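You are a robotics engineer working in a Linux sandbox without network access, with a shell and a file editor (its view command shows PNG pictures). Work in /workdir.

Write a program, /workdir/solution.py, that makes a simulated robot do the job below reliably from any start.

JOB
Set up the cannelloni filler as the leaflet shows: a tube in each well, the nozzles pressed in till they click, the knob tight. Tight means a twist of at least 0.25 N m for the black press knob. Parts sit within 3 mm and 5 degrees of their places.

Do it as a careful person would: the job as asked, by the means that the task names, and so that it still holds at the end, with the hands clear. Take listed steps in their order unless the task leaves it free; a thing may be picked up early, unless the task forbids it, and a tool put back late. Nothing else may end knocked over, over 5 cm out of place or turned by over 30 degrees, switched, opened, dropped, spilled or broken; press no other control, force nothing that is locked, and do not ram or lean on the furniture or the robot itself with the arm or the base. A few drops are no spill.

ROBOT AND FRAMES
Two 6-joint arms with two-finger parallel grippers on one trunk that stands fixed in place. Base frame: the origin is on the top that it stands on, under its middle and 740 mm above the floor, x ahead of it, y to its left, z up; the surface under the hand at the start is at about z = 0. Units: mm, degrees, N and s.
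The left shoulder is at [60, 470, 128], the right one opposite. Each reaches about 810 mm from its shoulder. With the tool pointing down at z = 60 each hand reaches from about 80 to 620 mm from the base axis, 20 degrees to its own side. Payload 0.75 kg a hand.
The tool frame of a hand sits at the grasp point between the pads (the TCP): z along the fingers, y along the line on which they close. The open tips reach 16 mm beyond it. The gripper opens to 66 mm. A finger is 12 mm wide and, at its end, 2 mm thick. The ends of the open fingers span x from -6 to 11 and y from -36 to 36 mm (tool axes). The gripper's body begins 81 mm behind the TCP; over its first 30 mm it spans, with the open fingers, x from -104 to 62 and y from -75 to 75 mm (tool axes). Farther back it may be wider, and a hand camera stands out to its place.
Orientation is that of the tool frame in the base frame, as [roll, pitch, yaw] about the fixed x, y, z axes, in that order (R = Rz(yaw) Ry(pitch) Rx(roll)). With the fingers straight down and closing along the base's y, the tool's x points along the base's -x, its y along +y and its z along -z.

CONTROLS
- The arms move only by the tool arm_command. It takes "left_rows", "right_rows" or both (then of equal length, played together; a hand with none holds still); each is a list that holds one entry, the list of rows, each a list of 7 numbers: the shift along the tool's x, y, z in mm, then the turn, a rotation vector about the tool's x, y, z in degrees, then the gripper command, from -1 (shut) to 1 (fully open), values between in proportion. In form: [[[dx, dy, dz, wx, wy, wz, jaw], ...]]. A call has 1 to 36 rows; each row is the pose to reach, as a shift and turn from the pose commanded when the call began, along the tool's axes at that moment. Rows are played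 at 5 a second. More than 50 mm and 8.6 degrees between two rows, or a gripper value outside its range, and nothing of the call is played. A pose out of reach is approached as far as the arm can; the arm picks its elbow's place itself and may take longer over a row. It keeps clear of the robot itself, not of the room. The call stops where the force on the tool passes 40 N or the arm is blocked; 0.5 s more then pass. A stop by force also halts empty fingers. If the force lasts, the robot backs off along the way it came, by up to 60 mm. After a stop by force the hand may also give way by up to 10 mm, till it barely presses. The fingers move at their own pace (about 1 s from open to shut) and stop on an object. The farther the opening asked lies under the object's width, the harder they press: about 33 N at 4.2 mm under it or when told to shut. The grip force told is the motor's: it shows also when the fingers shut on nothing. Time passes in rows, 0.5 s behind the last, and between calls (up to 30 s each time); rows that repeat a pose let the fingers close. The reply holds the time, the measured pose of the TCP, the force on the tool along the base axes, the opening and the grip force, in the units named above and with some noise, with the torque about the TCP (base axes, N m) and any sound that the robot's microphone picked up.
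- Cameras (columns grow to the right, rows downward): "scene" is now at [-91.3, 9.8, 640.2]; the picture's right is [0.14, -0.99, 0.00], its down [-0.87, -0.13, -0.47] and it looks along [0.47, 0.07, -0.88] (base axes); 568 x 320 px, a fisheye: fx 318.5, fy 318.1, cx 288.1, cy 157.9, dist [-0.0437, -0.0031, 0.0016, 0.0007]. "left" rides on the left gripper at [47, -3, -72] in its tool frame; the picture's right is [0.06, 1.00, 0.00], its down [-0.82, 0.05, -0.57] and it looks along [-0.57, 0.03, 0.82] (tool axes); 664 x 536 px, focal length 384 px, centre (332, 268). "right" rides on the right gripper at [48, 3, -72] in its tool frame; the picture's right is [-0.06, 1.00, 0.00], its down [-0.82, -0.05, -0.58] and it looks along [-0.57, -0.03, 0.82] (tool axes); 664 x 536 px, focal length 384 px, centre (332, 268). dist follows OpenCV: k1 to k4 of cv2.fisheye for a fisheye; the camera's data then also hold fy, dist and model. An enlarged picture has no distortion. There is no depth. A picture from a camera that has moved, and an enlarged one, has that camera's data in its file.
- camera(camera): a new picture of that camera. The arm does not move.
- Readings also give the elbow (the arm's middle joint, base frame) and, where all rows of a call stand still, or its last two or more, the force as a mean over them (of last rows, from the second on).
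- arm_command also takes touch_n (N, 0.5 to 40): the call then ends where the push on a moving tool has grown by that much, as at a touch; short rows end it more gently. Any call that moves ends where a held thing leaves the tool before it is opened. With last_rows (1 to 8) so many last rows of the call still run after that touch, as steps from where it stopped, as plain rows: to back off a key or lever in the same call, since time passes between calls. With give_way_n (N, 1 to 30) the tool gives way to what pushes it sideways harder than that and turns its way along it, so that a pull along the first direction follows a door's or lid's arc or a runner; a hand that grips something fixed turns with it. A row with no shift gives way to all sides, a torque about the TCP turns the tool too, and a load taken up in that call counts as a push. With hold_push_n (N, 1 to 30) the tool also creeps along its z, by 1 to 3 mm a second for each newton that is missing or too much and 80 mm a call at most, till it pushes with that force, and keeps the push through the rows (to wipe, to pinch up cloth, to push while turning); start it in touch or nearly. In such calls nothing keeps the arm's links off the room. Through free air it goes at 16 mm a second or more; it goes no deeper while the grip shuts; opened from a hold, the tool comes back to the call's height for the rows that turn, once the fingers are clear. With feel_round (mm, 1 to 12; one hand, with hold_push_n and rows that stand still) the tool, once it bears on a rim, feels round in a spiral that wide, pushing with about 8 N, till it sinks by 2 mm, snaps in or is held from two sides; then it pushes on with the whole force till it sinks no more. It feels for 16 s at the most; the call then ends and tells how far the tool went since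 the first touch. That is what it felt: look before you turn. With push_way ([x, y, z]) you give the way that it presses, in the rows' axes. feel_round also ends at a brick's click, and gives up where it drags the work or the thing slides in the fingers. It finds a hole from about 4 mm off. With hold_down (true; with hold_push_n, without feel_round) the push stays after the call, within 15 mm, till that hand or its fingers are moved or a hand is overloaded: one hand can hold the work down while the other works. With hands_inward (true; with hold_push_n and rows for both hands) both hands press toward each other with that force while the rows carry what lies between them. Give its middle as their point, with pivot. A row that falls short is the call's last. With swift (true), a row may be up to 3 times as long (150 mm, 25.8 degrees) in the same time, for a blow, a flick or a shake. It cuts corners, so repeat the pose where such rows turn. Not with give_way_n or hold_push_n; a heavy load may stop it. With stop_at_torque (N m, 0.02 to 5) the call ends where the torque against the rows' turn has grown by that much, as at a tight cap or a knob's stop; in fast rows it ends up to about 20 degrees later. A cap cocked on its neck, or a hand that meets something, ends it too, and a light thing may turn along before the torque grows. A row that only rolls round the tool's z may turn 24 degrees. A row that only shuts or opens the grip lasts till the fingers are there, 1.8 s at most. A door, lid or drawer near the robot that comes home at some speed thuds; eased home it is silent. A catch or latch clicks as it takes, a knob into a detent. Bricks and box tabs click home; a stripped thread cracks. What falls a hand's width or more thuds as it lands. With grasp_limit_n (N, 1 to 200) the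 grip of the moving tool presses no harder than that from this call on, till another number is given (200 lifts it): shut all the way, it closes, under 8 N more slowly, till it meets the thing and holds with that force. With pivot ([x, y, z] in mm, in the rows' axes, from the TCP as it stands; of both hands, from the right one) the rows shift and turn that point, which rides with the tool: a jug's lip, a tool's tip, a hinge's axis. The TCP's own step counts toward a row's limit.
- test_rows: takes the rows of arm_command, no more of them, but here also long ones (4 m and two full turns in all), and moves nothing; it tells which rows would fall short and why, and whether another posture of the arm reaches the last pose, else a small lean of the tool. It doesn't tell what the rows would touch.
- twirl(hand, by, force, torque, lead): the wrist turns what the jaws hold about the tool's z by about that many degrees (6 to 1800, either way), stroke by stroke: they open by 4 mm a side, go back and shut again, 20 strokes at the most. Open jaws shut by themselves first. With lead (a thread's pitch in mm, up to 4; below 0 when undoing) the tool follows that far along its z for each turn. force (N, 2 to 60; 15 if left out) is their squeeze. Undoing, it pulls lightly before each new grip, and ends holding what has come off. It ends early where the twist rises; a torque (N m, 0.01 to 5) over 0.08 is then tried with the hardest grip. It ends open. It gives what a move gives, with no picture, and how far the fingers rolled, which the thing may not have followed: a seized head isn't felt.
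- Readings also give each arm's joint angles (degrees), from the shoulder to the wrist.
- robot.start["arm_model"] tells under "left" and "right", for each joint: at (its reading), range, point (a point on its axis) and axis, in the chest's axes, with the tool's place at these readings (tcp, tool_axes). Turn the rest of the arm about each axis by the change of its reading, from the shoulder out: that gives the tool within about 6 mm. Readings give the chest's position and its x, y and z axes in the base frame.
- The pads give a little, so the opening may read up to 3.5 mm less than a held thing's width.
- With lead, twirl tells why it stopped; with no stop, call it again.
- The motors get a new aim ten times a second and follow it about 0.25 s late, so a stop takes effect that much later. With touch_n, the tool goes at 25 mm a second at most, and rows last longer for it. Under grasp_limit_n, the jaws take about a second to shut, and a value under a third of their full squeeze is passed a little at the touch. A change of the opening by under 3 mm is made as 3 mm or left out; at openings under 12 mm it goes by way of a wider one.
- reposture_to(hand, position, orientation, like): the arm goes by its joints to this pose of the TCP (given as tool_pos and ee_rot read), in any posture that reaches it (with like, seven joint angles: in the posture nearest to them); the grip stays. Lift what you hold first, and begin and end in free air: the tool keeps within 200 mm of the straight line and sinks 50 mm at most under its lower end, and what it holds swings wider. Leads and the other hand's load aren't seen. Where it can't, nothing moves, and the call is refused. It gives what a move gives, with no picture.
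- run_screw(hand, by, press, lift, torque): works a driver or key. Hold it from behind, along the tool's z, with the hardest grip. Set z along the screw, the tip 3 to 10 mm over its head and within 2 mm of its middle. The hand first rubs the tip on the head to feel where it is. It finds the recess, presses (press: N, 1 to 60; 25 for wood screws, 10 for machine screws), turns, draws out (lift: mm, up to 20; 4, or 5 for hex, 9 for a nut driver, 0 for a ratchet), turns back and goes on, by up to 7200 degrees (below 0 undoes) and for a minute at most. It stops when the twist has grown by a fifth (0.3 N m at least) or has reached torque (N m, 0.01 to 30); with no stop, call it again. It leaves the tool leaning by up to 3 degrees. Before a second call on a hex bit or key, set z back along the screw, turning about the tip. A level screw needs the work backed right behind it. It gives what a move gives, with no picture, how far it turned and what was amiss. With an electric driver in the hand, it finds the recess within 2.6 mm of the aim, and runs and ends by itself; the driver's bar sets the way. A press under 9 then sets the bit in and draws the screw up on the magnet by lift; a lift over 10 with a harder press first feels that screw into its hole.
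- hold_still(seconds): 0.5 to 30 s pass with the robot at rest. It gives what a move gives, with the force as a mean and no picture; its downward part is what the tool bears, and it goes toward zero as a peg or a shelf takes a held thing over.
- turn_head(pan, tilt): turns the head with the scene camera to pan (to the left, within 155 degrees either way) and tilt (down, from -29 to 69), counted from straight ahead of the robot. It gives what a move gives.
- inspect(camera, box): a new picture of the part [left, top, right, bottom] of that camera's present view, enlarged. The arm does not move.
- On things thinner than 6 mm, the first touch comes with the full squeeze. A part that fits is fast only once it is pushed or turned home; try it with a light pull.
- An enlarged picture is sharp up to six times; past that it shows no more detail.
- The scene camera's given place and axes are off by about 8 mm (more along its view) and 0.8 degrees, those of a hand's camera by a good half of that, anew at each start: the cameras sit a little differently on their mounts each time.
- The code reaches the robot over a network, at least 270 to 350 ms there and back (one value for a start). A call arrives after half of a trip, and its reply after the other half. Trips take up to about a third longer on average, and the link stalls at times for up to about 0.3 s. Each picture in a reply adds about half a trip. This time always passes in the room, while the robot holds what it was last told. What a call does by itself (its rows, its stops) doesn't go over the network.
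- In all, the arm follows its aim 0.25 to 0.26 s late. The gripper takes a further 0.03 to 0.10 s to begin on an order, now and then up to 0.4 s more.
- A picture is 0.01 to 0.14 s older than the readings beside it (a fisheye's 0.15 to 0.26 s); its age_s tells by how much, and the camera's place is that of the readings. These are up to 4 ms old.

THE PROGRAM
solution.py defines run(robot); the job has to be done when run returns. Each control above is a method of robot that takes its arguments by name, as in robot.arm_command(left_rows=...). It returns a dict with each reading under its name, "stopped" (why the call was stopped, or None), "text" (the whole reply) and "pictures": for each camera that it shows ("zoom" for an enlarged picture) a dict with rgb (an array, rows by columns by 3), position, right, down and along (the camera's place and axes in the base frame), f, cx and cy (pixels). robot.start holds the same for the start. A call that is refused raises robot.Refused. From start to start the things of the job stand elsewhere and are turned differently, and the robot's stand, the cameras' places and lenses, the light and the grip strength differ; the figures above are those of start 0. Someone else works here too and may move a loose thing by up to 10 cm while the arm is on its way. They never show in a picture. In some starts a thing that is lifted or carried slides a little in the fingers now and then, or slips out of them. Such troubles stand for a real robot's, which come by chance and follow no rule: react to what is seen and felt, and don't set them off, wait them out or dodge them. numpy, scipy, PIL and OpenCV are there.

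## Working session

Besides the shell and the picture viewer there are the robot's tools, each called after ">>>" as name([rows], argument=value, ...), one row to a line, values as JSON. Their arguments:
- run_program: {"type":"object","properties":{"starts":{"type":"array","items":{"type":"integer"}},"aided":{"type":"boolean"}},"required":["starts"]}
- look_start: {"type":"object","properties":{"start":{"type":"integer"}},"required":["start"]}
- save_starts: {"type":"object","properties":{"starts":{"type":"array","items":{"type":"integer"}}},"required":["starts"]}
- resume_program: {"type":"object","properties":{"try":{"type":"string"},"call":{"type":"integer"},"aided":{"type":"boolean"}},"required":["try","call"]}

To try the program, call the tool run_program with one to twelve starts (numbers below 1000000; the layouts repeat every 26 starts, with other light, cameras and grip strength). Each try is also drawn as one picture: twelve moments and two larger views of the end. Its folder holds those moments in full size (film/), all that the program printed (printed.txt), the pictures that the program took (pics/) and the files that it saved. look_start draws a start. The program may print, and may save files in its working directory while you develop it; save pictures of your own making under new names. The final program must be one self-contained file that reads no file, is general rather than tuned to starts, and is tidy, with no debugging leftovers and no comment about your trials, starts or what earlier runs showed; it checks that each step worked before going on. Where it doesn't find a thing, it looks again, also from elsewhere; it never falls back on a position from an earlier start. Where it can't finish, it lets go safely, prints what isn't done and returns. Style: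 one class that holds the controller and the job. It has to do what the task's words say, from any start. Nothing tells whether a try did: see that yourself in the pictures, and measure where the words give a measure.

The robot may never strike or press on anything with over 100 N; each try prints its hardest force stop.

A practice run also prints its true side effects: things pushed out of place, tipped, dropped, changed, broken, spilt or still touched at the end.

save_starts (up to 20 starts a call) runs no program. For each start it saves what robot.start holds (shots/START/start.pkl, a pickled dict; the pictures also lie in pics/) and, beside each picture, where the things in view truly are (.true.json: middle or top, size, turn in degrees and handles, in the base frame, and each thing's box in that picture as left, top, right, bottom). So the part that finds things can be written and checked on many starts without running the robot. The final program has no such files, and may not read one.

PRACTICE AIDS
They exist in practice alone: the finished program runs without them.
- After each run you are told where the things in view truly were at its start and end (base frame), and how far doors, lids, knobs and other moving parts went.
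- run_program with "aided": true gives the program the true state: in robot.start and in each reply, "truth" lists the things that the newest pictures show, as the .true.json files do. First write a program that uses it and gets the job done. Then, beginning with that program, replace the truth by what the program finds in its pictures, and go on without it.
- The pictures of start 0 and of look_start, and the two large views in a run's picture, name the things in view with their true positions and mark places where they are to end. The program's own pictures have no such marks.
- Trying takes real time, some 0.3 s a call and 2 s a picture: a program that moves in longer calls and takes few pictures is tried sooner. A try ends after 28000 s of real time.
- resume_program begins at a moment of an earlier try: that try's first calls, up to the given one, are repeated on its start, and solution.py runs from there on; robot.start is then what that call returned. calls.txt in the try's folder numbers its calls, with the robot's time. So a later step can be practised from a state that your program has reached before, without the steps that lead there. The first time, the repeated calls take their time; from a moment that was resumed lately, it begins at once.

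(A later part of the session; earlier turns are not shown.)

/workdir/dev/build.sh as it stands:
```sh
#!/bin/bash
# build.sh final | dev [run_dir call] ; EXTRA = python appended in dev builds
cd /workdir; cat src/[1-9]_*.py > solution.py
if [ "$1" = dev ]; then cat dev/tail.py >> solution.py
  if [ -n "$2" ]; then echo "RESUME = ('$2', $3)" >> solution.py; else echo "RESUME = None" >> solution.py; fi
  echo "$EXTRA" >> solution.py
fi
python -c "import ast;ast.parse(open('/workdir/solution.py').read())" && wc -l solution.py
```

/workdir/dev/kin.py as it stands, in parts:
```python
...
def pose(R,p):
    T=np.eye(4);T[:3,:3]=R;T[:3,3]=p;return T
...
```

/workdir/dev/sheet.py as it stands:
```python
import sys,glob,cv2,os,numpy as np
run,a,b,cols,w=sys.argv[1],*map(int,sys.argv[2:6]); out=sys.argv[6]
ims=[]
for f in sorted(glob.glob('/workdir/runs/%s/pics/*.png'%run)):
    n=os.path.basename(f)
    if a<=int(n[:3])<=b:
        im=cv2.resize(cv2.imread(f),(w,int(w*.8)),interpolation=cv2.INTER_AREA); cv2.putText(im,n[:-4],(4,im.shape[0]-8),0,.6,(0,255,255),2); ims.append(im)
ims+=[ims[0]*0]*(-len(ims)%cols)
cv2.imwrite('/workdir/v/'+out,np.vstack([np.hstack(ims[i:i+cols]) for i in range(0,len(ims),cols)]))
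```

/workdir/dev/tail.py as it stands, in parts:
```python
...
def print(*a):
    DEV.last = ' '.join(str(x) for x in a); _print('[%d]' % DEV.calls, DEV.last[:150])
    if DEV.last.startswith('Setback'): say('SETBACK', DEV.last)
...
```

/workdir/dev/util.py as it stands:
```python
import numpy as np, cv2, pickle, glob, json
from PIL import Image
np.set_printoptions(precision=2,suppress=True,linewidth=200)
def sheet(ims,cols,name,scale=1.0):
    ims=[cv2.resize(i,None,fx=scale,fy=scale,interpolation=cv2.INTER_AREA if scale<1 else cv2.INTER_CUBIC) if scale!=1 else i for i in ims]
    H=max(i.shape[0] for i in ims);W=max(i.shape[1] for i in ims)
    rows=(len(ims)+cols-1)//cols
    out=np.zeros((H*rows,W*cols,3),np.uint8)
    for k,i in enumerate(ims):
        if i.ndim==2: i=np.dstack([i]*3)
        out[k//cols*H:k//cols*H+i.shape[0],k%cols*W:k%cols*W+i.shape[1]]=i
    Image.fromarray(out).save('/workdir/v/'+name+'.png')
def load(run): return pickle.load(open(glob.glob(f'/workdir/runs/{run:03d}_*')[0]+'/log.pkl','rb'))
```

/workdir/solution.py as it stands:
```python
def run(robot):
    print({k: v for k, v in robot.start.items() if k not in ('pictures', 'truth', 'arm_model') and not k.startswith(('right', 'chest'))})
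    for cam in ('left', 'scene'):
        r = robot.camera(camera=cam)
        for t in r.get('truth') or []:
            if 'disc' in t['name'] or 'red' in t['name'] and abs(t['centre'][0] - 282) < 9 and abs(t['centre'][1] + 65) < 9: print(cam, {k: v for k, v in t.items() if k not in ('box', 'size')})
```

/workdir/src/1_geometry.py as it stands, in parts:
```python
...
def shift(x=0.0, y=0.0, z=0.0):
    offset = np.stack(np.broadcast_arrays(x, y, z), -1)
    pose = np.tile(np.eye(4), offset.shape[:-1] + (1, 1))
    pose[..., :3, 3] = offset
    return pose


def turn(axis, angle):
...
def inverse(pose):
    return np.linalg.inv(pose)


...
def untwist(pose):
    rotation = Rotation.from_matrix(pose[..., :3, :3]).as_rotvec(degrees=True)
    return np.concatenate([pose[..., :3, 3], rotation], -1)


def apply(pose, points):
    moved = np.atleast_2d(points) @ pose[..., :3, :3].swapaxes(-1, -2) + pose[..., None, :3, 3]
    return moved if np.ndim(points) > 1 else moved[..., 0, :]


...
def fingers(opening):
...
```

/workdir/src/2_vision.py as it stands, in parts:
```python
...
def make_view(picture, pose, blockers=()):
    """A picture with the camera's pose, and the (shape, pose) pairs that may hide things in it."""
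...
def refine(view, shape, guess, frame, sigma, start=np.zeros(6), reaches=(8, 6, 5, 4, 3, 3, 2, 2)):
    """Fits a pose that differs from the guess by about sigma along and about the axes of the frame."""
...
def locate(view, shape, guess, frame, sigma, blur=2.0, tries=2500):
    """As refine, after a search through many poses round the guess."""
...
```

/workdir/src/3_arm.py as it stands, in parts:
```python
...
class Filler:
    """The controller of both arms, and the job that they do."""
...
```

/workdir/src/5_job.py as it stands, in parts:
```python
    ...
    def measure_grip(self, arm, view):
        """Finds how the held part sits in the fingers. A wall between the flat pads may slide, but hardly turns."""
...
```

>>> resume_program(try="054_start219", call=381, aided=true)

```text
start 219: the program ran to its end; ended at 874 s after 2 calls; force stops 0; side effects: can nozzle1 is still touched; picture: runs/059_start219/film.png
truly, at the start (base frame, mm): cannelloni tube middle [395.0, 92.0, 45.0], turned 134.0 degrees; cannelloni tube middle [248.0, 336.0, 45.0], turned -177.0 degrees; cannelloni tube middle [84.0, 318.0, 45.0], turned -72.0 degrees; cannelloni tube middle [335.0, 344.0, 45.0], turned -42.0 degrees; cannelloni tube middle [262.0, 159.0, 45.0], turned -154.0 degrees; cannelloni tube middle [71.0, 165.0, 45.0], turned 177.0 degrees; black spacer sleeve middle [128.0, 194.0, 48.0], turned -10.0 degrees; white nozzle disc middle [458.0, 248.0, 15.0], turned -2.0 degrees; clear barrel middle [242.0, -520.0, 28.0], turned 111.0 degrees; blue piston middle [406.0, -271.0, 20.0], turned -97.0 degrees; red nozzle middle [360.0, -488.0, 10.0], turned -173.0 degrees; red nozzle middle [467.0, -112.0, 10.0], turned -52.0 degrees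; red nozzle middle [95.0, -285.0, 10.0], turned 81.0 degrees; red nozzle middle [135.0, -47.0, 10.0], turned 155.0 degrees; red nozzle middle [420.0, -557.0, 10.0], turned -115.0 degrees; red nozzle middle [574.0, -361.0, 10.0], turned -32.0 degrees
truly, at the end (base frame, mm): cannelloni tube middle [282.0, -116.0, 59.0], turned -72.0 degrees; cannelloni tube middle [282.0, -64.0, 59.0], turned -123.0 degrees; white nozzle disc middle [326.0, -90.0, 125.0], turned -90.0 degrees; clear barrel middle [242.0, -520.0, 28.0], turned 111.0 degrees; blue piston middle [406.0, -271.0, 20.0], turned -97.0 degrees; red nozzle middle [369.0, -115.0, 111.0], turned -46.0 degrees; red nozzle middle [282.0, -66.0, 113.0], turned 125.0 degrees; red nozzle middle [326.0, -40.0, 111.0], turned 92.0 degrees; red nozzle middle [369.0, -65.0, 111.0], turned 70.0 degrees; red nozzle middle [326.0, -140.0, 111.0], turned -61.0 degrees; red nozzle middle [282.0, -115.0, 111.0], turned -143.0 degrees; black press knob middle [397.0, -426.0, 10.0], turned 44.0 degrees; filler foot middle [325.0, -90.0, 99.0], turned -90.0 degrees; nozzle block middle [265.0, -290.0, 17.0], turned -90.0 degrees; leaflet middle [629.0, -90.0, 133.0], turned -90.0 degrees
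{'stopped': None, 'text': "time: 872.7\nleft_tool_pos: [271.1, -65.6, 138.9]\nleft_ee_rot: [-178.6, -35.3, -46.3]\nleft_ft_force: [-2.0, 8.5, -0.8]\nleft_wrist_torque: [-0.18, -0.1, -0.12]\nleft_grip_width: 22.4\nleft_finger_force: 32.8\nleft_joint angles: [74.3, 25.3, 0.0, 78.6, -23.6, 47.1, -139.8]\nleft_elbow: [109.0, 295.0, 374.1]\nright_tool_pos: [381.2, -418.8, 300.4]\nright_ee_rot: [179.9, 0.0, -179.7]\nright_ft_force: [6.4, 0.3, 2.0]\nright_wrist_torque: [0.01, -0.2, 0.01]\nright_grip_width: 33.3\nright_finger_force: 0.1\nright_joint angles: [9.0, -5.1, 0.0, 81.9, 0.1, 103.1, 8.7]\nright_elbow: [91.9, -465.0, 432.1]\nleft joints allow a turn about the tool's z of: [30.0, -310.0]\nchest position: [0.1, -0.1, 128.0]\nchest axes: [[1.0, 0.0, 0.0], [0.0, 1.0, 0.0], [0.0, 0.0, 1.0]]\nhead pan, tilt: [-0.1, 61.9]\nheard: pop", 'time': 872.7, 'left_tool_pos': [271.1, -65.6, 138.9], 'left_ee_rot': [-178.6, -35.3, -46.3], 'left_ft_force': [-2.0, 8.5, -0.8], 'left_wrist_torque': [-0.18, -0.1, -0.12], 'left_grip_width': 22.4, 'left_finger_force': 32.8, 'left_joint angles': [74.3, 25.3, 0.0, 78.6, -23.6, 47.1, -139.8], 'left_elbow': [109.0, 295.0, 374.1], "left joints allow a turn about the tool's z of": [30.0, -310.0], 'head pan, tilt': [-0.1, 61.9], 'heard': 'pop'}
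left {'name': 'white nozzle disc', 'centre': [326.0, -90.0, 125.0], 'yaw': -90.0, 'tilt': 0, 'foot_top_z': [110.0, 140.0]}
left {'name': 'red nozzle', 'centre': [282.0, -66.0, 113.0], 'yaw': 125.0, 'tilt': 1, 'foot_top_z': [92.0, 135.0]}
scene {'name': 'white nozzle disc', 'centre': [326.0, -90.0, 125.0], 'yaw': -90.0, 'tilt': 0, 'foot_top_z': [110.0, 140.0]}
scene {'name': 'red nozzle', 'centre': [282.0, -66.0, 113.0], 'yaw': 125.0, 'tilt': 1, 'foot_top_z': [92.0, 135.0]}
```

```bash
cd /workdir && bash dev/build.sh final && cmp solution.py dev/final_v2.py; cat runs/*/log.txt | grep -o "heard: [a-z, ]*" | sort | uniq -c; grep -l "heard:.*pop" runs/*/log.txt; ls runs/*/log.txt | wc -l; for f in $(grep -l "heard:.*pop" runs/*/log.txt); do echo == $f; grep -B7 -A6 "heard:.*pop" $f | sed -E 's/  +/ /g; s/\[ /[/g; s/ \]/]/g' | cut -c1-190; done | head -230
```

```text
1879 solution.py
    639 heard: snap
      1 heard: snap 
     26 heard: thud
      2 heard: thud 
      2 heard: thud, thud
119
```

```bash
cd /workdir && cat > dev/rises.py <<'E'
import glob,re,sys,numpy as np
rows=[];snaps=0
for f in sorted(sum([glob.glob('/workdir/runs/%s*/log.txt'%p) for p in sys.argv[1:]],[])):
    z0=None;n=0
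    for l in open(f):
        if 'heard: snap' in l: snaps+=1
        m=re.match(r'\s*(\d+) (\S+) ([lr]) \d+ pad \[([^]]*)\] err \[([^]]*)\] dq \[([^]]*)\] F \[([^]]*)\]',l)
        if not m: continue
        pad,F=np.fromstring(m[4],sep=' '),np.fromstring(m[7],sep=' ')
        if m[2].endswith('/push'): z0=pad[2];n=0
        elif m[2] in('press/nudge',) and z0: n+=1; rows.append((pad[2]-z0,F[2],n,f.split('/')[-2],m[1]))
print(snaps,'snaps',sum(r[2]==1 for r in rows),'nudged',len(rows),'nudges')
a=np.array([r[:2] for r in rows]); print(np.percentile(a,[0,5,25,50,75,95,100],axis=0).round(1).T)
for r in sorted(rows)[-12:]: print(r)
E
python dev/rises.py 04 05; grep -n "def press" -A24 src/5_job.py >/dev/null; f=runs/051_start1005/log.txt; grep -B5 -A7 "heard: snap" $f | sed -E 's/  +/ /g; s/\[ /[/g; s/ \]/]/g' | cut -c1-170 | head -70
```

```text
233 snaps 50 nudged 72 nudges
[[-2.4 -2.  -0.1  0.2  0.4  0.5  1.3]
 [-4.3 -3.3 -2.4 -1.   0.1  1.3  2.6]]
(np.float64(0.5), np.float64(-3.6), 2, '053_start206', '259')
(np.float64(0.5), np.float64(-3.3), 1, '040_start134', '388')
(np.float64(0.5), np.float64(-3.0), 1, '053_start206', '258')
(np.float64(0.5), np.float64(-2.8), 1, '051_start1082', '368')
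(np.float64(0.5), np.float64(-2.4), 2, '044_start148', '259')
(np.float64(0.5), np.float64(-2.2), 1, '040_start140', '347')
(np.float64(0.5), np.float64(-1.9), 1, '044_start157', '260')
(np.float64(0.5), np.float64(-0.2), 2, '040_start134', '389')
(np.float64(0.5999999999999943), np.float64(-1.8), 1, '044_start148', '258')
(np.float64(0.7999999999999972), np.float64(-2.8), 1, '040_start141', '283')
(np.float64(0.9000000000000057), np.float64(-3.4), 1, '040_start141', '326')
(np.float64(1.2999999999999972), np.float64(-4.3), 1, '051_start1024', '310')
227 settle/nudge l 3 pad [314.5 10.6 160.3] err [0.1 0. -0.7] dq [-0.04 0.07 0.04 0.12 -0.01 -0.18] F [6.1 -7. -0.1] w 22.3 28.8
227 skew -0.4
228 lower/nudge l 5 pad [314.4 10.7 148.7] err [-0.7 0.7 0.3] dq [-0.03 -0.13 0.13 0.06 0.14 -0.1] F [-4.6 4.8 -1.9] w 22.3 28.7
229 lower/glide l 6 pad [313. 10.8 128.2] err [-1.5 0.3 1.3] dq [0.05 -0.19 0.06 0.07 0.26 -0.01] F [0.6 -0.5 3.1] w 22.3 28.9
230 press/push l 4 pad [313.5 10. 126.4] err [-1. -0.5 -0.5] dq [0.02 0.04 0.18 0.47 -0.09 -0.36] F [0.2 -2.6 11.] w 22.3 29.3
231 TEXT arm_command None heard: snap
231 press/push l 4 pad [314.1 9.8 125.1] err [-0.4 -0.7 -1.8] dq [-0.03 0.22 0.16 0.57 -0.19 -0.53] F [1. -1.2 15.8] w 22.5 29.3
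232 press/push l 4 pad [314.1 9.9 125.4] err [-0.4 -0.7 -1.5] dq [0.04 0.21 0.01 0.19 -0.08 -0.02] F [2.1 -3.1 4.9] w 22.5 29.2
233 let_go/set_jaws l 3 pad [313.9 10.4 124.7] err [-0.2 0.5 -0.7] dq [-0.01 -0. 0.11 -0.05 0.01 -0.11] F [1.8 -2.3 2.2] w 33.4 0.1
234 let_go/glide l 7 pad [320.1 38.6 160.4] err [-1.7 1.6 -0.] dq [0.03 -0.1 -0.02 -0.33 0.62 0.53] F [0.1 -0.7 -4.2] w 33.4 0.1
235 fit check nozzle share 1.00 n 56 [1. 0.2 -1.4 0.5 0.4 0.]
235 fit measure_disc disc share 0.98 n 227 [-0.8 -0.4 -0.9 0. -0.1 1.2]
235 ADVANCE nozzle cpu 66 wall 631
--
249 settle/nudge r 3 pad [315.6 -87.4 160.6] err [0.5 -0.2 0.4] dq [-0.07 -0.07 0.06 0.1 -0.09 0.01] F [-1.5 -1. 0.2] w 22.3 29.1
249 skew 1.0
250 lower/nudge r 6 pad [316.2 -86.3 148.8] err [0.3 0.4 0.7] dq [-0.07 -0.03 0.05 0.33 -0.07 -0.58] F [-4.5 -3.6 0.7] w 22.3 29.6
251 lower/glide r 6 pad [314.6 -87.1 127.2] err [-0.7 0.2 0.5] dq [-0.01 0.04 -0.08 0.11 0.28 -0.06] F [1.6 1.1 3.7] w 22.3 29.1
252 press/push r 4 pad [314. -86.8 126.2] err [-1.2 0.5 -0.5] dq [-0.04 0.09 0.24 0.65 0.08 -0.69] F [1. 0.8 10.3] w 22.3 29.0
253 TEXT arm_command None heard: snap
253 press/push r 4 pad [314.1 -86.7 124.7] err [-1.1 0.6 -1.9] dq [-0.04 0.18 0.49 0.96 -0.23 -1.15] F [2.2 0.4 17.8] w 22.3 29.3
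254 press/push r 4 pad [314. -86.7 125.1] err [-1.2 0.6 -1.6] dq [0.02 0.14 0.34 0.63 -0.14 -0.67] F [-0.7 -0.1 4.6] w 22.3 29.0
255 let_go/set_jaws r 3 pad [314.3 -87.3 124.6] err [0.2 -0.5 -0.4] dq [-0.01 -0.01 -0. -0.24 -0.03 0.35] F [-2.4 -1.4 1.] w 33.1 0.1
256 let_go/glide r 7 pad [323.9 -117.3 156.7] err [-1.5 -0.6 0.] dq [0.21 -0.13 -0.11 -0.68 0.26 1.] F [1.1 -0.2 -4.2] w 33.4 0.1
257 fit check nozzle share 0.98 n 55 [1.1 -0.9 -2.4 -0.4 0.6 -0.]
257 fit measure_disc disc share 0.97 n 231 [0.1 0.7 -0.8 0.1 0. 0.4]
257 ADVANCE nozzle cpu 68 wall 677
--
270 skew 1.3
271 lower/nudge r 6 pad [357.4 -63.8 148.4] err [-2. -1.1 -1.8] dq [0.04 -0.24 0.82 -0.06 -0.15 -0.06] F [-4.8 -4.2 1.] w 22.5 29.5
272 lower/glide r 6 pad [358.3 -64.1 130.] err [-0.8 -0.9 1.2] dq [-0.03 -0.04 -0.09 0.03 0.44 0.36] F [2.8 2.1 4.4] w 22.5 29.2
273 press/push r 4 pad [358.4 -63.6 128.8] err [-0.6 -0.4 0.] dq [-0.21 -0.02 0.51 0.75 0.02 -0.21] F [6.6 2.2 15.4] w 22.3 29.4
274 press/push r 4 pad [358.3 -64.2 128.2] err [-0.8 -1. -0.5] dq [-0.27 0.04 0.59 0.79 0.13 -0.29] F [2.4 0.8 15.6] w 22.3 29.4
275 TEXT arm_command None heard: snap
275 press/push r 4 pad [358.5 -64.2 126.6] err [-0.6 -1. -2.2] dq [-0.28 0.15 0.71 0.78 -0.03 -0.55] F [-2.7 -1.6 19.] w 22.5 28.0
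276 press/push r 4 pad [358.4 -64.3 127.] err [-0.6 -1.1 -1.7] dq [-0.26 0.11 0.63 0.68 0.05 -0.56] F [-2.3 -1.7 2.1] w 22.5 29.0
277 let_go/set_jaws r 3 pad [359.1 -65.7 125.7] err [0.7 -1.3 -1.4] dq [-0. -0.01 -0.05 -0.6 -0.01 0.46] F [-3.9 -2.1 -0.1] w 33.4 0.0
278 let_go/glide r 7 pad [384.5 -86.5 158.1] err [-2.2 0.2 4.1] dq [0.32 -0.47 -0.29 -0.49 0.36 0.9] F [-9.1 -5.5 -0.5] w 33.4 0.0
279 fit check nozzle share 0.94 n 46 [2.3 1.4 -1.1 0.1 0.5 -0.]
279 fit measure_disc disc share 0.92 n 307 [-0.8 2.3 1.1 0. 0.1 -1.6]
279 ADVANCE nozzle cpu 70 wall 727
--
291 skew -0.1
292 lower/nudge r 6 pad [271.3 -61. 150.] err [-0.2 2. 0.3] dq [-0.05 0.11 -0.16 0.13 -0.44 -0.18] F [-1.1 -3.2 -0.2] w 22.5 29.5
293 lower/glide r 8 pad [271.3 -62.6 128.9] err [-0.1 1.6 0.7] dq [-0.17 0. -0.26 0.66 -0.41 -1.02] F [-0.5 0.8 3.4] w 22.5 28.6
294 press/push r 4 pad [272.4 -63.1 126.9] err [1. 1.1 -1.3] dq [-0.19 0.24 0.06 -0.47 -0.54 -0.17] F [0. 1.3 10.7] w 22.5 29.0
295 press/push r 4 pad [272.5 -63.9 126.6] err [1.1 0.3 -1.6] dq [-0.15 0.28 -0.03 -0.21 -0.18 -0.86] F [-0.7 0.1 15.5] w 22.5 29.0
296 TEXT arm_command None heard: snap
296 press/push r 4 pad [272.1 -63.9 125.3] err [0.7 0.3 -2.9] dq [-0.08 0.41 0.13 -0.59 -0.28 -0.15] F [-0.7 0.9 22.3] w 22.5 28.9
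297 press/push r 4 pad [272.3 -63.9 126.1] err [0.9 0.3 -2.1] dq [-0.14 0.32 -0. -0.2 -0.21 -0.32] F [0.3 -0.5 1.8] w 22.3 28.9
298 let_go/set_jaws r 3 pad [271.7 -63.1 126.2] err [-0.5 0.8 0.2] dq [0.02 0.01 -0.07 0.17 -0.16 0.35] F [0. 0.7 3.1] w 33.4 0.1
299 let_go/glide r 7 pad [243.7 -80.5 158.5] err [-1.3 0.4 0.9] dq [0.08 -0.06 -0.31 0.81 0.28 -0.63] F [0.6 5.9 -0.3] w 33.4 0.2
300 fit check nozzle share 0.95 n 53 [1.8 -0.3 -1.9 -0.4 0.5 0.]
300 fit measure_disc disc share 0.98 n 241 [0.6 0.4 -0.1 0.1 -0. 0.]
300 ADVANCE nozzle cpu 73 wall 770
--
328 lower/nudge l 6 pad [356.7 -17.4 149.2] err [-1.1 -0.7 -0.4] dq [0.05 -0.35 0.9 0.31 -0.59 -0.45] F [-4.7 4.7 0.5] w 22.5 29.2
329 lower/glide l 6 pad [356.2 -15.6 130.5] err [-1. 0.6 2.4] dq [-0.04 -0.63 0.84 0.28 -0.31 -0.09] F [11. -9. 1.] w 22.5 29.0
330 press/push l 4 pad [356.1 -14.9 129.5] err [-1.1 1.2 1.4] dq [-0.11 -0.73 1.28 0.4 -0.46 -0.4] F [-1. -0.8 4.8] w 22.5 29.2
331 press/push l 4 pad [356.3 -15.4 128.7] err [-1. 0.7 0.6] dq [-0.07 -0.82 1.58 0.39 -0.85 -0.86] F [3.8 -4.6 10.2] w 22.5 28.9
332 press/push l 4 pad [356.2 -15.3 128.6] err [-1.1 0.8 0.5] dq [-0.07 -0.84 1.62 0.38 -0.84 -0.82] F [-2.6 1.4 10.2] w 22.5 29.1
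333 TEXT arm_command None heard: snap
333 press/push l 4 pad [356.9 -15.6 127.4] err [-0.3 0.6 -0.7] dq [-0.14 -0.38 1.11 0.5 -0.56 -0.36] F [-4. 2.3 16.] w 22.5 28.8
334 press/push l 4 pad [356.4 -14.9 128.7] err [-0.8 1.3 0.6] dq [-0.05 -0.65 1.1 0.07 -0.45 0.11] F [-3.5 1.7 -5.7] w 22.5 29.8
335 press/nudge l 3 pad [357.5 -17. 128.4] err [0.5 -1. -0.3] dq [0.05 0.22 -0.38 -0.04 -0.01 -0.37] F [-9.3 8.8 -0.5] w 22.5 29.5
336 press/nudge l 3 pad [357.6 -17.1 128.6] err [0.6 -1.1 0.2] dq [-0.01 0.26 -0.41 0.2 0.05 -0.05] F [9.4 -7.8 -1.] w 22.5 29.3
337 press/nudge l 3 pad [356.6 -15.7 128.6] err [-0.4 0.3 -0.] dq [-0.02 -0.07 0.18 0.08 0.01 -0.15] F [11. -9.3 -0.9] w 22.5 29.0
338 let_go/set_jaws l 3 pad [356. -14.8 129.] err [-0.6 0.9 0.4] dq [-0.02 -0.29 0.45 0. -0.06 -0.08] F [9. -7.1 -0.9] w 33.4 0.1
339 let_go/glide l 7 pad [380. 11.9 154.2] err [-1.5 2. -1.8] dq [0. -0.33 0.81 -0.31 0.04 0.22] F [-9.5 6.7 -2.] w 33.4 0.0
--
```

```bash
cd /workdir && grep -n -B3 -A12 "reposture" runs/054_start222/calls.txt | sed -n 15,60p | tr '\n' ';'; echo; ls runs/054_start222/pics/*.png | xargs -n1 basename | tr '\n' ' '
```

```text
15-15 47.9 s camera;16-16 52.2 s arm_command;--;200-200 463.5 s arm_command;201-201 466.6 s arm_command;202-202 468.1 s arm_command;203:203 469.1 s reposture_to;204-204 473.2 s arm_command;205:205 474.3 s reposture_to;206-206 474.6 s camera;207-207 477.6 s arm_command;208-208 479.4 s arm_command;209-209 481.5 s arm_command;210-210 483.7 s arm_command;211-211 487.0 s arm_command;212-212 487.3 s inspect;213-213 487.8 s inspect;214-214 488.2 s inspect;215-215 494.0 s arm_command;216-216 494.4 s camera;217-217 496.4 s arm_command;--;562-562 1245.3 s camera;563-563 1249.2 s arm_command;564-564 1253.1 s arm_command;565:565 1254.1 s reposture_to;566-566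 1255.6 s arm_command;567:567 1256.7 s reposture_to;
000_left.png 000_right.png 000_scene.png 007_zoom.png 008_zoom.png 009_zoom.png 012_left.png 015_left.png 020_left.png 022_left.png 025_left.png 027_left.png 033_right.png 036_right.png 041_right.png 043_right.png 046_right.png 048_right.png 053_left.png 062_left.png 064_left.png 070_left.png 073_left.png 076_left.png 086_left.png 089_left.png 099_left.png 102_left.png 105_left.png 110_left.png 114_left.png 121_left.png 124_left.png 127_left.png 132_left.png 135_left.png 141_left.png 144_left.png 148_left.png 156_left.png 159_left.png 168_left.png 171_left.png 174_left.png 179_left.png 181_left.png 191_left.png 194_left.png 197_left.png 202_left.png 204_left.png 216_left.png 219_left.png 222_left.png 227_left.png 230_left.png 242_left.png 249_zoom.png 250_zoom.png 251_zoom.png 253_left.png 260_left.png 264_left.png 270_left.png 273_left.png 275_left.png 281_left.png 283_left.png 293_left.png 296_right.png 302_right.png 305_right.png 315_right.png 317_right.png 325_right.png 327_right.png 341_right.png 344_right.png 351_right.png 353_right.png 365_right.png 368_right.png 375_right.png 377_right.png 385_left.png 391_left.png 394_left.png 410_left.png 413_right.png 418_right.png 420_right.png 428_left.png 433_left.png 435_left.png 445_left.png 449_right.png 454_right.png 457_right.png 464_right.png 465_right.png 467_right.png 471_right.png 474_right.png 481_right.png 484_right.png 492_right.png 495_right.png 497_right.png 503_right.png 505_right.png 512_right.png 515_right.png 518_left.png 531_left.png 542_left.png 554_left.png 564_left.png 577_left.png 588_left.png 600_left.png 616_left.png 
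```

```bash
cd /workdir && python dev/sheet.py 054_start222 222 270 4 400 s222.jpg; sed -n 188,224p runs/054_start222/calls.txt | tr '\n' ';'
```

```text
188 436.2 s arm_command;189 438.3 s arm_command;190 440.1 s arm_command;191 442.1 s arm_command;192 442.4 s camera;193 447.4 s arm_command;194 451.8 s arm_command;195 452.1 s camera;196 454.6 s arm_command;197 456.0 s arm_command;198 458.0 s arm_command;199 460.8 s arm_command;200 463.5 s arm_command;201 466.6 s arm_command;202 468.1 s arm_command;203 469.1 s reposture_to;204 473.2 s arm_command;205 474.3 s reposture_to;206 474.6 s camera;207 477.6 s arm_command;208 479.4 s arm_command;209 481.5 s arm_command;210 483.7 s arm_command;211 487.0 s arm_command;212 487.3 s inspect;213 487.8 s inspect;214 488.2 s inspect;215 494.0 s arm_command;216 494.4 s camera;217 496.4 s arm_command;218 498.5 s arm_command;219 500.0 s arm_command;220 501.4 s arm_command;221 503.2 s arm_command;222 505.3 s arm_command;223 505.6 s camera;224 510.6 s arm_command;
```

View /workdir/v/s222.jpg

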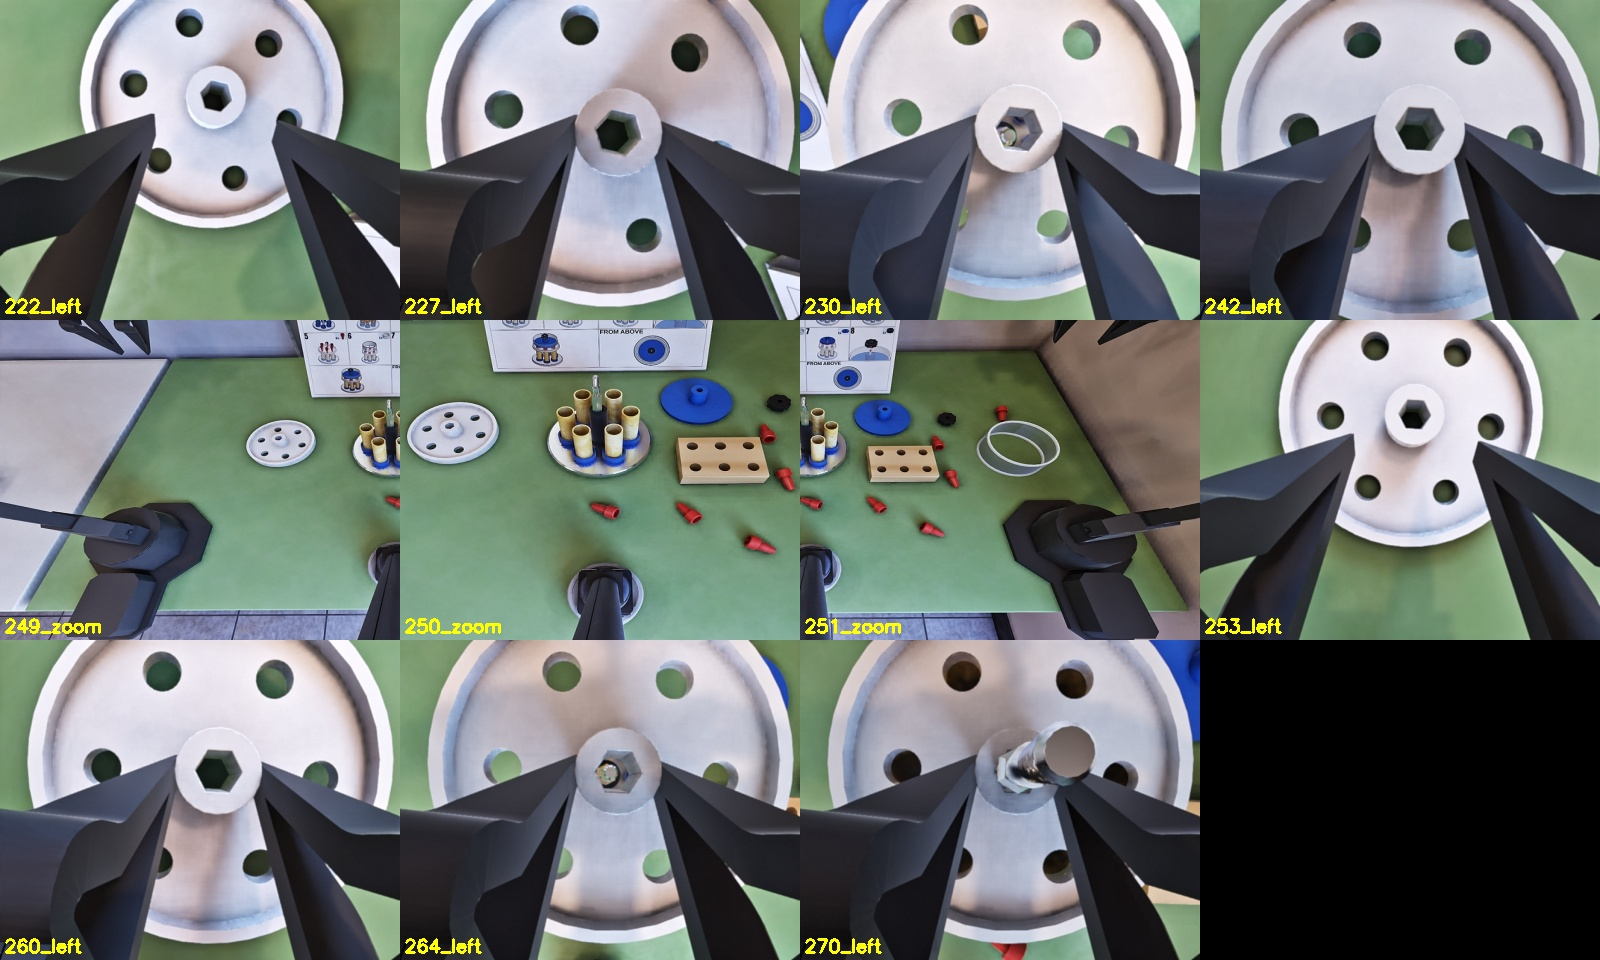

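```bash
cd /workdir && sed -n 325,340p solution.py; sed -n 423,464p solution.py; sed -n 943,958p solution.py; sed -n 1005,1146p solution.py; sed -n 1248,1264p solution.py; grep -n "placed\|sounds" solution.py; cat dev/gripcases.py | head -50
```

```text
def make_view(picture, pose, blockers=()):
    """A picture with the camera's pose, and the (shape, pose) pairs that may hide things in it."""
    rgb = np.ascontiguousarray(picture['rgb'][..., :3])
    hue, saturation, value = cv2.split(cv2.cvtColor(cv2.GaussianBlur(rgb, (0, 0), 0.8), cv2.COLOR_RGB2HSV))
    green = table_pixels(hue, saturation)
    red = ((hue < 9) | (hue > 168)) & (saturation > 120) & (value > 45)
    blue = (hue > 100) & (hue < 125) & (saturation > 130) & (value > 45)
    level = np.median(value[green]) if green.any() else 128
    colours = {'green': green, 'red': red, 'blue': blue, 'black': (value < 0.45 * level) & ~red & ~(green & (value > 35)),
               'pale': ((value > 0.55 * level) | (hue < 32) & (saturation > 70) & (value > 25)) & ~green & ~red & ~blue,
               'brass': (hue > 8) & (hue < 32) & (saturation > 130) & (value > 35)}
    return Record(rgb=rgb, image=cv2.GaussianBlur(rgb.astype(np.float32), (0, 0), 0.8), colours=colours, fields={},
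                  f=picture['f'], centre=np.array([picture['cx'], picture['cy']]) - 0.5, pose=pose, blockers=list(blockers))


def project(view, points):
def refine(view, shape, guess, frame, sigma, start=np.zeros(6), reaches=(8, 6, 5, 4, 3, 3, 2, 2)):
    """Fits a pose that differs from the guess by about sigma along and about the axes of the frame."""
    change, weight, rest = np.array(start, float), 1 / np.square(sigma), inverse(frame) @ guess
    fit = Record(pose=guess, share=0.0, count=0, merit=0.0, change=change, information=np.zeros((6, 6)))
    for reach in reaches:
        moved = frame @ twist(change)
        pose = moved @ rest
        edges = outline(view, shape, pose)
        if len(edges) < 12:
            return fit
        points = apply(pose, edges[:, :3])
        pixels = project(view, points)[0]
        normals = (project(view, points + 0.1 * edges[:, 3:] @ pose[:3, :3].T)[0] - pixels)[:, ::-1] * [1, -1]
        normals /= norm(normals, axis=1, keepdims=True) + 1e-9
        offsets, found = nearest_edges(view, pixels, normals, reach)
        trust = found * np.clip(1 - (offsets / reach) ** 2, 0, 1) ** 2
        depth = (points - view.pose[:3, 3]) @ view.pose[:3, Z]
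        pull = np.c_[normals * view.f, -(normals * (pixels - view.centre)).sum(1)] @ view.pose[:3, :3].T / depth[:, None]

        def slopes(axes, origin):
            return np.c_[pull @ axes, np.radians(np.cross(points - origin, pull)) @ axes]
        j = slopes(frame[:3, :3], moved[:3, 3])
        change += np.linalg.solve(j.T @ (j * trust[:, None]) + np.diag(weight), j.T @ (trust * offsets) - weight * change)
    j, hits = slopes(pose[:3, :3], pose[:3, 3]), found & (abs(offsets) < 1.2)
    return Record(pose=frame @ twist(change) @ rest, share=hits.mean(), count=hits.sum(), change=change,
                  merit=hits.sum() - 0.5 * (~hits).sum() - weight @ change ** 2, information=j.T @ (j * trust[:, None]))


def locate(view, shape, guess, frame, sigma, blur=2.0, tries=2500):
    """As refine, after a search through many poses round the guess."""
    noise = np.random.default_rng(0).normal(size=(tries, 6)) * sigma
    noise[0] = 0
    rest = inverse(frame) @ guess
    scores = rate(view, shape, frame @ twist(noise) @ rest, blur)
    starts = []
    for seed in noise[np.argsort(-scores)[:8]]:
        near = seed + 0.2 * noise[:tries // 12]
        scores = rate(view, shape, frame @ twist(near) @ rest, blur / 2)
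        starts.append((scores.max(), near[scores.argmax()]))
    starts = [np.zeros(6)] + [start for _, start in sorted(starts, key=lambda pair: -pair[0])[:4]]
    return max((refine(view, shape, guess, frame, sigma, start) for start in starts), key=lambda fit: fit.merit)

    def missing(self, kind):
        return SHAPES[kind].count - sum(thing.kind == kind for thing in self.things)

    def without(self, view, *left_out):
        """The view with all known things but these as what may hide something."""
        others = [(thing.shape, thing.pose) for thing in self.things if not any(thing is out for out in left_out)]
        return Record(**{**vars(view), 'blockers': view.blockers + others})

    def hand_view(self, arm):
        picture = self.robot.camera(camera=arm.hand)['pictures'][arm.hand]
        tool = self.tool(arm)
        if arm.held:
            arm.held.pose = tool @ inverse(arm.grip)
        others = [other for other in self.arms if other is not arm]
        return make_view(picture, tool @ arm.mount, [(fingers(self.width(arm)), tool)] + self.robot_parts(others))

    def seated(self, view, kind):
        """Fits of a lost part that has dropped into one of its places. As these are few, less quality will do."""
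        anchor, slots = self.slots(kind)
        fits = [locate(view, SHAPES[kind], seat, seat, [1.5, 1.5, 3, 1.5, 1.5, 8], blur=1.5, tries=1200) for seat in anchor.pose @ slots]
        for fit in fits:
            fit.quality, fit.sure = quality(view, SHAPES[kind], fit) + 0.15, True
        return [fit for fit in fits if fit.share > 0.66]

    def perched(self, view, kind):
        """Fits of a lost part that lies on other things, near where it was lost."""
        shape = SHAPES[kind]
        view.colours = {**view.colours, shape.colour: unexplained(view, shape, twins=True)}
        poses = sightings(view, shape, perched_poses(view, shape, self.supports(), area_round(self.lost[kind], 180)))
        fits = [locate(view, shape, pose, about_middle(shape, pose), [3, 3, 4, 4, 4, 10], blur=1.5, tries=1200) for pose in poses]
        for fit in fits:
            fit.quality, fit.sure = quality(view, shape, fit) - 0.05, False
        return [fit for fit in fits if fit.share > 0.66]

    def supports(self):
        return [(thing.shape, thing.pose) for thing in self.things if thing.kind != 'leaflet']

    def discover(self, views, kinds, area=None, witnesses=()):
        """Adds the missing things of these kinds that the views show. Doubtful ones have to show in a witness, too."""
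        for kind in filter(self.missing, kinds):
            shape, fits = SHAPES[kind], []
            for view in views:
                fits += self.on_table(self.without(view), kind, self.table if area is None else area)
                if kind in self.lost and kind == self.to_do()[0]:
                    fits += self.seated(self.without(view), kind)
                if kind in self.lost and witnesses:
                    fits += self.perched(self.without(view), kind)
            for fit in sorted(fits, key=lambda fit: -fit.quality):
                thing, middle = Record(kind=kind, shape=shape, pose=fit.pose, placed=False), apply(fit.pose, shape.middle)
                mirage = len(views) > 1 and any(kind == what and norm(middle - where) < 20 for what, where in self.mirages)
                if fit.quality < convincing(shape) or not self.missing(kind) or mirage or self.collides(shape, fit.pose):
                    continue
                if fit.sure or self.borne_out([view for view in witnesses if self.shown(view, thing) > 0.4], thing):
                    self.things.append(thing)
                else:
                    self.hunches.append(middle)

    def borne_out(self, views, thing):
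        fits = (self.refit(view, thing, 3) for view in views)
        return any(fit.quality > convincing(thing.shape) and norm(fit.change[:2]) < 10 for fit in fits)

    def measure_table(self, views):
        """Takes the table's extent from its colour. It reaches at least as far to the sides as the arms' feet on it."""
        spots = grid([-60, 1000, -900, 900], 10).reshape(180, -1, 3)
        green = np.any([has_colour(view, 'green', spots) for view in views], 0)
        xs, ys = spots[0, green.sum(0) > 15, X], spots[green.sum(1) > 15, 0, Y]
        if len(xs) > 60 and len(ys) > 60:
            self.table = np.array([xs.min(), xs.max(), min(ys.min(), shoulder('right')[Y] - 90), max(ys.max(), shoulder('left')[Y])])

    def refit(self, view, thing, spread):
        """Fits a loose thing, about spread mm from where it is thought to be."""
        view = self.without(view, thing)
        rise, lean = (1.5, 0.4) if at_rest(thing.shape, thing.pose) else (spread, spread)
        fit = locate(view, thing.shape, thing.pose, about_middle(thing.shape, thing.pose),
                     [spread, spread, rise, lean, lean, 2 * spread], blur=spread / 3, tries=1200)
        fit.quality = quality(view, thing.shape, fit)
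        return fit

    def shown(self, view, thing):
        """The share of a thing that the view should show."""
        return in_sight(self.without(view, thing), apply(thing.pose, thing.shape.marks)).mean()

    def survey(self, views=None):
        """Forgets the loose parts that are no longer where they were, and finds all that the head camera shows."""
        views = views or self.head_views()
        for thing in [thing for kind in STEPS for thing in self.loose(kind)]:
            telling = [view for view in views if self.shown(view, thing) > 0.6]
            if telling and not self.borne_out(telling, thing):
                self.forget(thing)
        self.hunches = []
        self.discover(views, LARGE_FIRST)
        return views

    def forget(self, thing):
        self.things = [other for other in self.things if other is not thing]
        self.lost[thing.kind] = apply(thing.pose, thing.shape.middle)

    def disbelieve(self, thing):
        """Forgets a part that isn't where it seemed to be; the head camera alone won't do to find it there again."""
        self.forget(thing)
        self.mirages.append((thing.kind, self.lost[thing.kind]))

    def viewpoints(self, arm, point, ranges, gap):
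        """Joint angles from which the hand camera has the point in the free upper part of its picture."""
        azimuth, tilt, lean, away = (v.ravel() for v in np.meshgrid(AZIMUTHS[::2], (5, 20, 35), (-20, 0, 20), ranges))
        tools = turn(Z, azimuth) @ turn(Y, 180 + tilt) @ turn(X, lean)
        seen = apply(tools @ arm.mount, [0, 0, 0]) + away[:, None] * ((tools @ arm.mount)[:, :3, :3] @ [0, -0.37, 0.93])
        q = self.solve(arm, shift(*(point - seen).T) @ tools)
        q = q[joint_margin(q - arm.offset) > 4]
        gaps, heights = self.clearance(arm, q, FULL_OPENING)
        return q[(gaps > gap) & (heights > 115)]

    def doubts(self, views):
        """Spots on the table and on the things, and how much each is worth a look after these views."""
        spots = grid(self.table, 15)
        spots[:, Z] = relief([(thing.shape, thing.pose) for thing in self.things if thing.kind != 'leaflet'],
                             self.table)(spots[:, X], spots[:, Y]).clip(0) + 10
        for shape, pose in [(thing.shape, thing.pose) for thing in self.things] + self.robot_parts([]):
            spots = spots[distance(shape, apply(inverse(pose), spots)) > 8]
        spots = spots[(spots[:, X] > 0) & (np.min([norm(spots - shoulder(hand), axis=1) for hand in SIDE], 0) < 720)]
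        doubt = np.where(np.any([in_sight(self.without(view), spots) for view in views], 0), 0.01, 1.0)
        doubt /= 1 + (norm(spots - self.base.pose[:3, 3], axis=1) / 200) ** 2
        for place in [self.lost[kind] for kind in filter(self.missing, self.lost)] + self.hunches[:3]:
            doubt += 0.5 / (1 + (norm((spots - place)[:, :2], axis=1) / 100) ** 4)
        return spots, doubt

    def search(self, views=None):
        """Looks for missing parts: with the head camera, then with the hands where that one can't see."""
        views = self.survey(views)
        spots, doubt = self.doubts(views)
        for _ in range(14):
            if not any(map(self.missing, STEPS)):
                return
            best = spots[np.argmax([doubt[norm(spots - spot, axis=1) < 70].sum() for spot in spots])]
            options = [(arm, q) for arm in self.arms for q in self.viewpoints(arm, best, (220, 300), 20)]
            arm, q = max(options, key=lambda option: self.prospect(*option, spots, doubt), default=(None, None))
            if arm and self.attempt(self.travel, arm, q, FULL_OPENING):
                view = self.hand_view(arm)
                self.discover([view], LARGE_FIRST, witnesses=views)
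                views = views + [view]
                doubt[in_sight(self.without(view), spots)] *= 0.05
            doubt[norm(spots - best, axis=1) < 40] *= 0.2
        self.mirages = []
        for kind in filter(self.missing, STEPS):
            self.lost[kind] = self.base.pose[:3, 3]

    def prospect(self, arm, q, spots, doubt):
        """How much doubt about the spots a picture from these joint angles would settle."""
        tool = self.tool(arm, q)
        view = Record(pose=tool @ arm.mount, f=384, centre=np.array([332, 268]), rgb=np.empty((330, 664, 0)), blockers=[])
        likely = np.argsort(-doubt)[:120]
        return doubt[likely][in_sight(self.without(view), spots[likely])].sum()

    def loose(self, kind):
        return [thing for thing in self.things if thing.kind == kind and not thing.placed]

    # ---- Calibration.

    def the(self, kind):
        return next(thing for thing in self.things if thing.kind == kind)

    def seats(self, kind):
        """The places of a kind of part, in the base's frame."""
        return [shift(x, y, PARTS[kind].seat) for x, y in (six(WELL_CIRCLE) if SHAPES[kind].count == 6 else [(0, 0)])]

    def slots(self, kind):
        """The thing that the kind of part is fitted to, and the free places in its frame."""
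        anchor = self.the(PARTS[kind].on)
        places = shift(z=-PARTS[anchor.kind].seat if anchor.kind in PARTS else 0) @ self.seats(kind)
        taken = [thing.pose[:2, 3] for thing in self.things if thing.kind == kind and thing.placed]
        return anchor, [place for place in places if all(norm((anchor.pose @ place)[:2, 3] - spot) > 20 for spot in taken)]

    def on_filler(self, shape, pose):
        return norm((apply(pose, shape.middle) - self.base.pose[:3, 3])[:2]) < 100 and not at_rest(shape, pose)

685:        self.sounds = ''
754:            self.sounds += self.reply.get('heard') or ''
898:                 if thing.kind in PARTS and not thing.placed and thing is not arm.held]
1037:                thing, middle = Record(kind=kind, shape=shape, pose=fit.pose, placed=False), apply(fit.pose, shape.middle)
1143:        return [thing for thing in self.things if thing.kind == kind and not thing.placed]
1259:        taken = [thing.pose[:2, 3] for thing in self.things if thing.kind == kind and thing.placed]
1306:        gaps = [distance(thing.shape, apply(inverse(thing.pose), points.reshape(-1, 3))) for thing in self.things if thing.placed]
1406:            built = [Record(kind=earlier, shape=SHAPES[earlier], pose=self.base.pose @ seat, placed=True)
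1530:        disc, nozzles = self.the('disc'), [thing for thing in self.things if thing.kind == 'nozzle' and thing.placed]
1551:        self.sounds = ''
1608:            if 'snap' in self.sounds or norm(self.reply[arm.hand + '_ft_force']) > 32:
1613:        if 'snap' not in self.sounds:
1655:        thing.placed = thing.kind == 'nozzle' or bool(fit.share > 0.48 and (errors < limits).all() and square)
1656:        if not thing.placed:
1776:        return SHAPES[kind].count - sum(thing.kind == kind and thing.placed for thing in self.things)
import sys,pickle,glob; sys.path[:0]=['/workdir/dev','/workdir']
from util import *
import solution as S
from solution import *
print=S._print
S.refine=S.refine.__closure__[0].cell_contents; S.locate=S.locate.__closure__[0].cell_contents
NAMES=dict(nozzle='red nozzle',tube='tube',sleeve='sleeve',disc='disc',barrel='barrel',piston='piston',knob='knob')
def cases(kinds):
    for f in sorted(glob.glob('/tmp/cases/*.pkl')):
        for c in pickle.load(open(f,'rb')):
            if c['kind'] in kinds: c['run']=f[11:-4]; yield c
def measure(c,guess):
    v=make_view(dict(rgb=c['rgb'],f=c['f'],cx=c['centre'][0]+.5,cy=c['centre'][1]+.5),c['pose'],[(fingers(c['width']),c['tool'])])
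    thing=Record(kind=c['kind'],shape=SHAPES[c['kind']],pose=guess); arm=Record(held=thing,grip=inverse(guess)@c['tool'])
    job=Record(tool=lambda arm:c['tool'],without=lambda v,t:Record(**{**vars(v),'blockers':v.blockers+[(SHAPES[k],p) for k,p in c['things']]}))
    ok=Filler.measure_grip(job,arm,v); return ok,thing.pose
if __name__=='__main__':
    for c in cases(sys.argv[1].split(',')):
        if c['call']>460: continue
        mid=SHAPES[c['kind']].middle
        ok,p=measure(c,c['guess'])
        tr=min([x for x in c['truth'] if NAMES[c['kind']] in x['name']],key=lambda x:norm(x['centre']-apply(p,mid)))
        if abs(tilt_of(p)-tr['tilt'])>1.6 or not ok:
            print(c['run'],c['call'],ok,'tilt guess %.1f old %.1f new %.1f true %d'%(tilt_of(c['guess']),tilt_of(c['result']),tilt_of(p),tr['tilt']))
```

```bash
cd /workdir && cat > dev/t222.py <<'E'
import sys,json; sys.path[:0]=['/workdir/dev','/workdir']
from solution import *
np.set_printoptions(precision=1,suppress=True)
def load(run,n):
    d=json.load(open('/workdir/runs/%s/pics/%s.json'%(run,n))); d['rgb']=cv2.imread('/workdir/runs/%s/pics/%s.png'%(run,n))[...,::-1]
    cam=np.eye(4); cam[:3,:3]=np.array([d['right'],d['down'],d['along']]).T; cam[:3,3]=d['position']
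    cam[:3,:3]=Rotation.from_matrix(cam[:3,:3]).as_matrix()
    tool=cam@inverse(CAMERA_MOUNT[n.split('_')[1]])
    return make_view(d,cam,[(fingers(30.5),tool)]),tool
shape=SHAPES['disc']
def wide(v,tool):
    p=shift(*(apply(tool,PAD)-[0,0,21]))
    return max((locate(v,shape,p@turn(Z,a),p@shift(z=21),[3,3,3,3,3,6],2,5000) for a in range(0,60,12)),key=lambda f:f.merit)
def measure(v,tool,grip):
    thing=Record(kind='disc',shape=shape,pose=tool@inverse(grip)); arm=Record(held=thing,grip=grip)
    Filler.measure_grip(Record(tool=lambda arm:tool,without=lambda v,t:v),arm,v); return thing.pose
v1,t1=load('054_start222','227_left'); v2,t2=load('054_start222','230_left')
f1,f2=wide(v1,t1),wide(v2,t2); g1,g2=inverse(f1.pose)@t1,inverse(f2.pose)@t2
print(f1.share,f1.count,f2.share,f2.count,'change in grip',untwist(g1@inverse(g2)))
p=measure(v2,t2,g1); f=refine(v2,shape,p,p,[.01]*6); print('measured minus wide',untwist(inverse(f2.pose)@p),f.share,f.count)
for v,t,f in((v1,t1,f1),(v2,t2,f2)):
  for a in(-25,-15,-8,-4,0,4,8,15,25):
    p=measure(v,t,inverse(f.pose@turn(Z,a))@t); print(a,untwist(inverse(f.pose)@p),'%.2f'%refine(v,shape,p,p,[.01]*6).share)
E
python dev/t222.py
```

```text
0.8362831858407079 189 0.8766519823788547 199 change in grip [   1.6    1.1   -0.2    1.3    0.8 -173.8]
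measured minus wide [  0.   0.  -0.   0.   0. 180.] 0.8761061946902655 198
-25 [ -0.1   0.1  -0.1  -0.2  -0.2 -18.6] 0.52
-15 [ 0. -0.  0. -0.  0.  0.] 0.82
-8 [ 0.  0.  0. -0.  0.  0.] 0.82
-4 [ 0.  0.  0. -0.  0.  0.] 0.82
0 [ 0.  0.  0. -0.  0.  0.] 0.82
4 [ 0.  -0.   0.   0.   0.1  0. ] 0.82
8 [ 0.  -0.   0.   0.   0.1  0. ] 0.82
15 [ 0.1 -0.1  0.   0.   0.1 17.1] 0.51
25 [ 0. -0.  0.  0. -0. 25.] 0.47
-25 [ -0.  -0.   0.   0.  -0. -25.] 0.48
-15 [-0.  0. -0. -0.  0. -0.] 0.88
-8 [ 0. -0. -0.  0.  0. -0.] 0.88
-4 [-0.  0. -0. -0. -0. -0.] 0.88
0 [-0.  0.  0. -0. -0. -0.] 0.88
4 [-0.  0.  0. -0.  0.  0.] 0.88
8 [-0.  0.  0. -0. -0.  0.] 0.88
15 [-0.   0.  -0.   0.  -0.1 18.7] 0.53
25 [-0.   0.   0.   0.1 -0.1 24.4] 0.49
```

```bash
cd /workdir && cat > dev/probe.py <<'E'
def run(robot):
    print({k: v for k, v in robot.start.items() if k in ('stopped', 'heard') or k.startswith(('left_tool', 'left_ee', 'left_ft', 'left_wrist', 'left_grip', 'left_joint '))})
    r = robot.camera(camera='left')
    for t in r.get('truth') or []:
        if 'disc' in t['name'] or 'foot' in t['name']: print({k: v for k, v in t.items() if k not in ('box', 'size')})
E
cp dev/probe.py solution.py
```

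```text
(no output)
```

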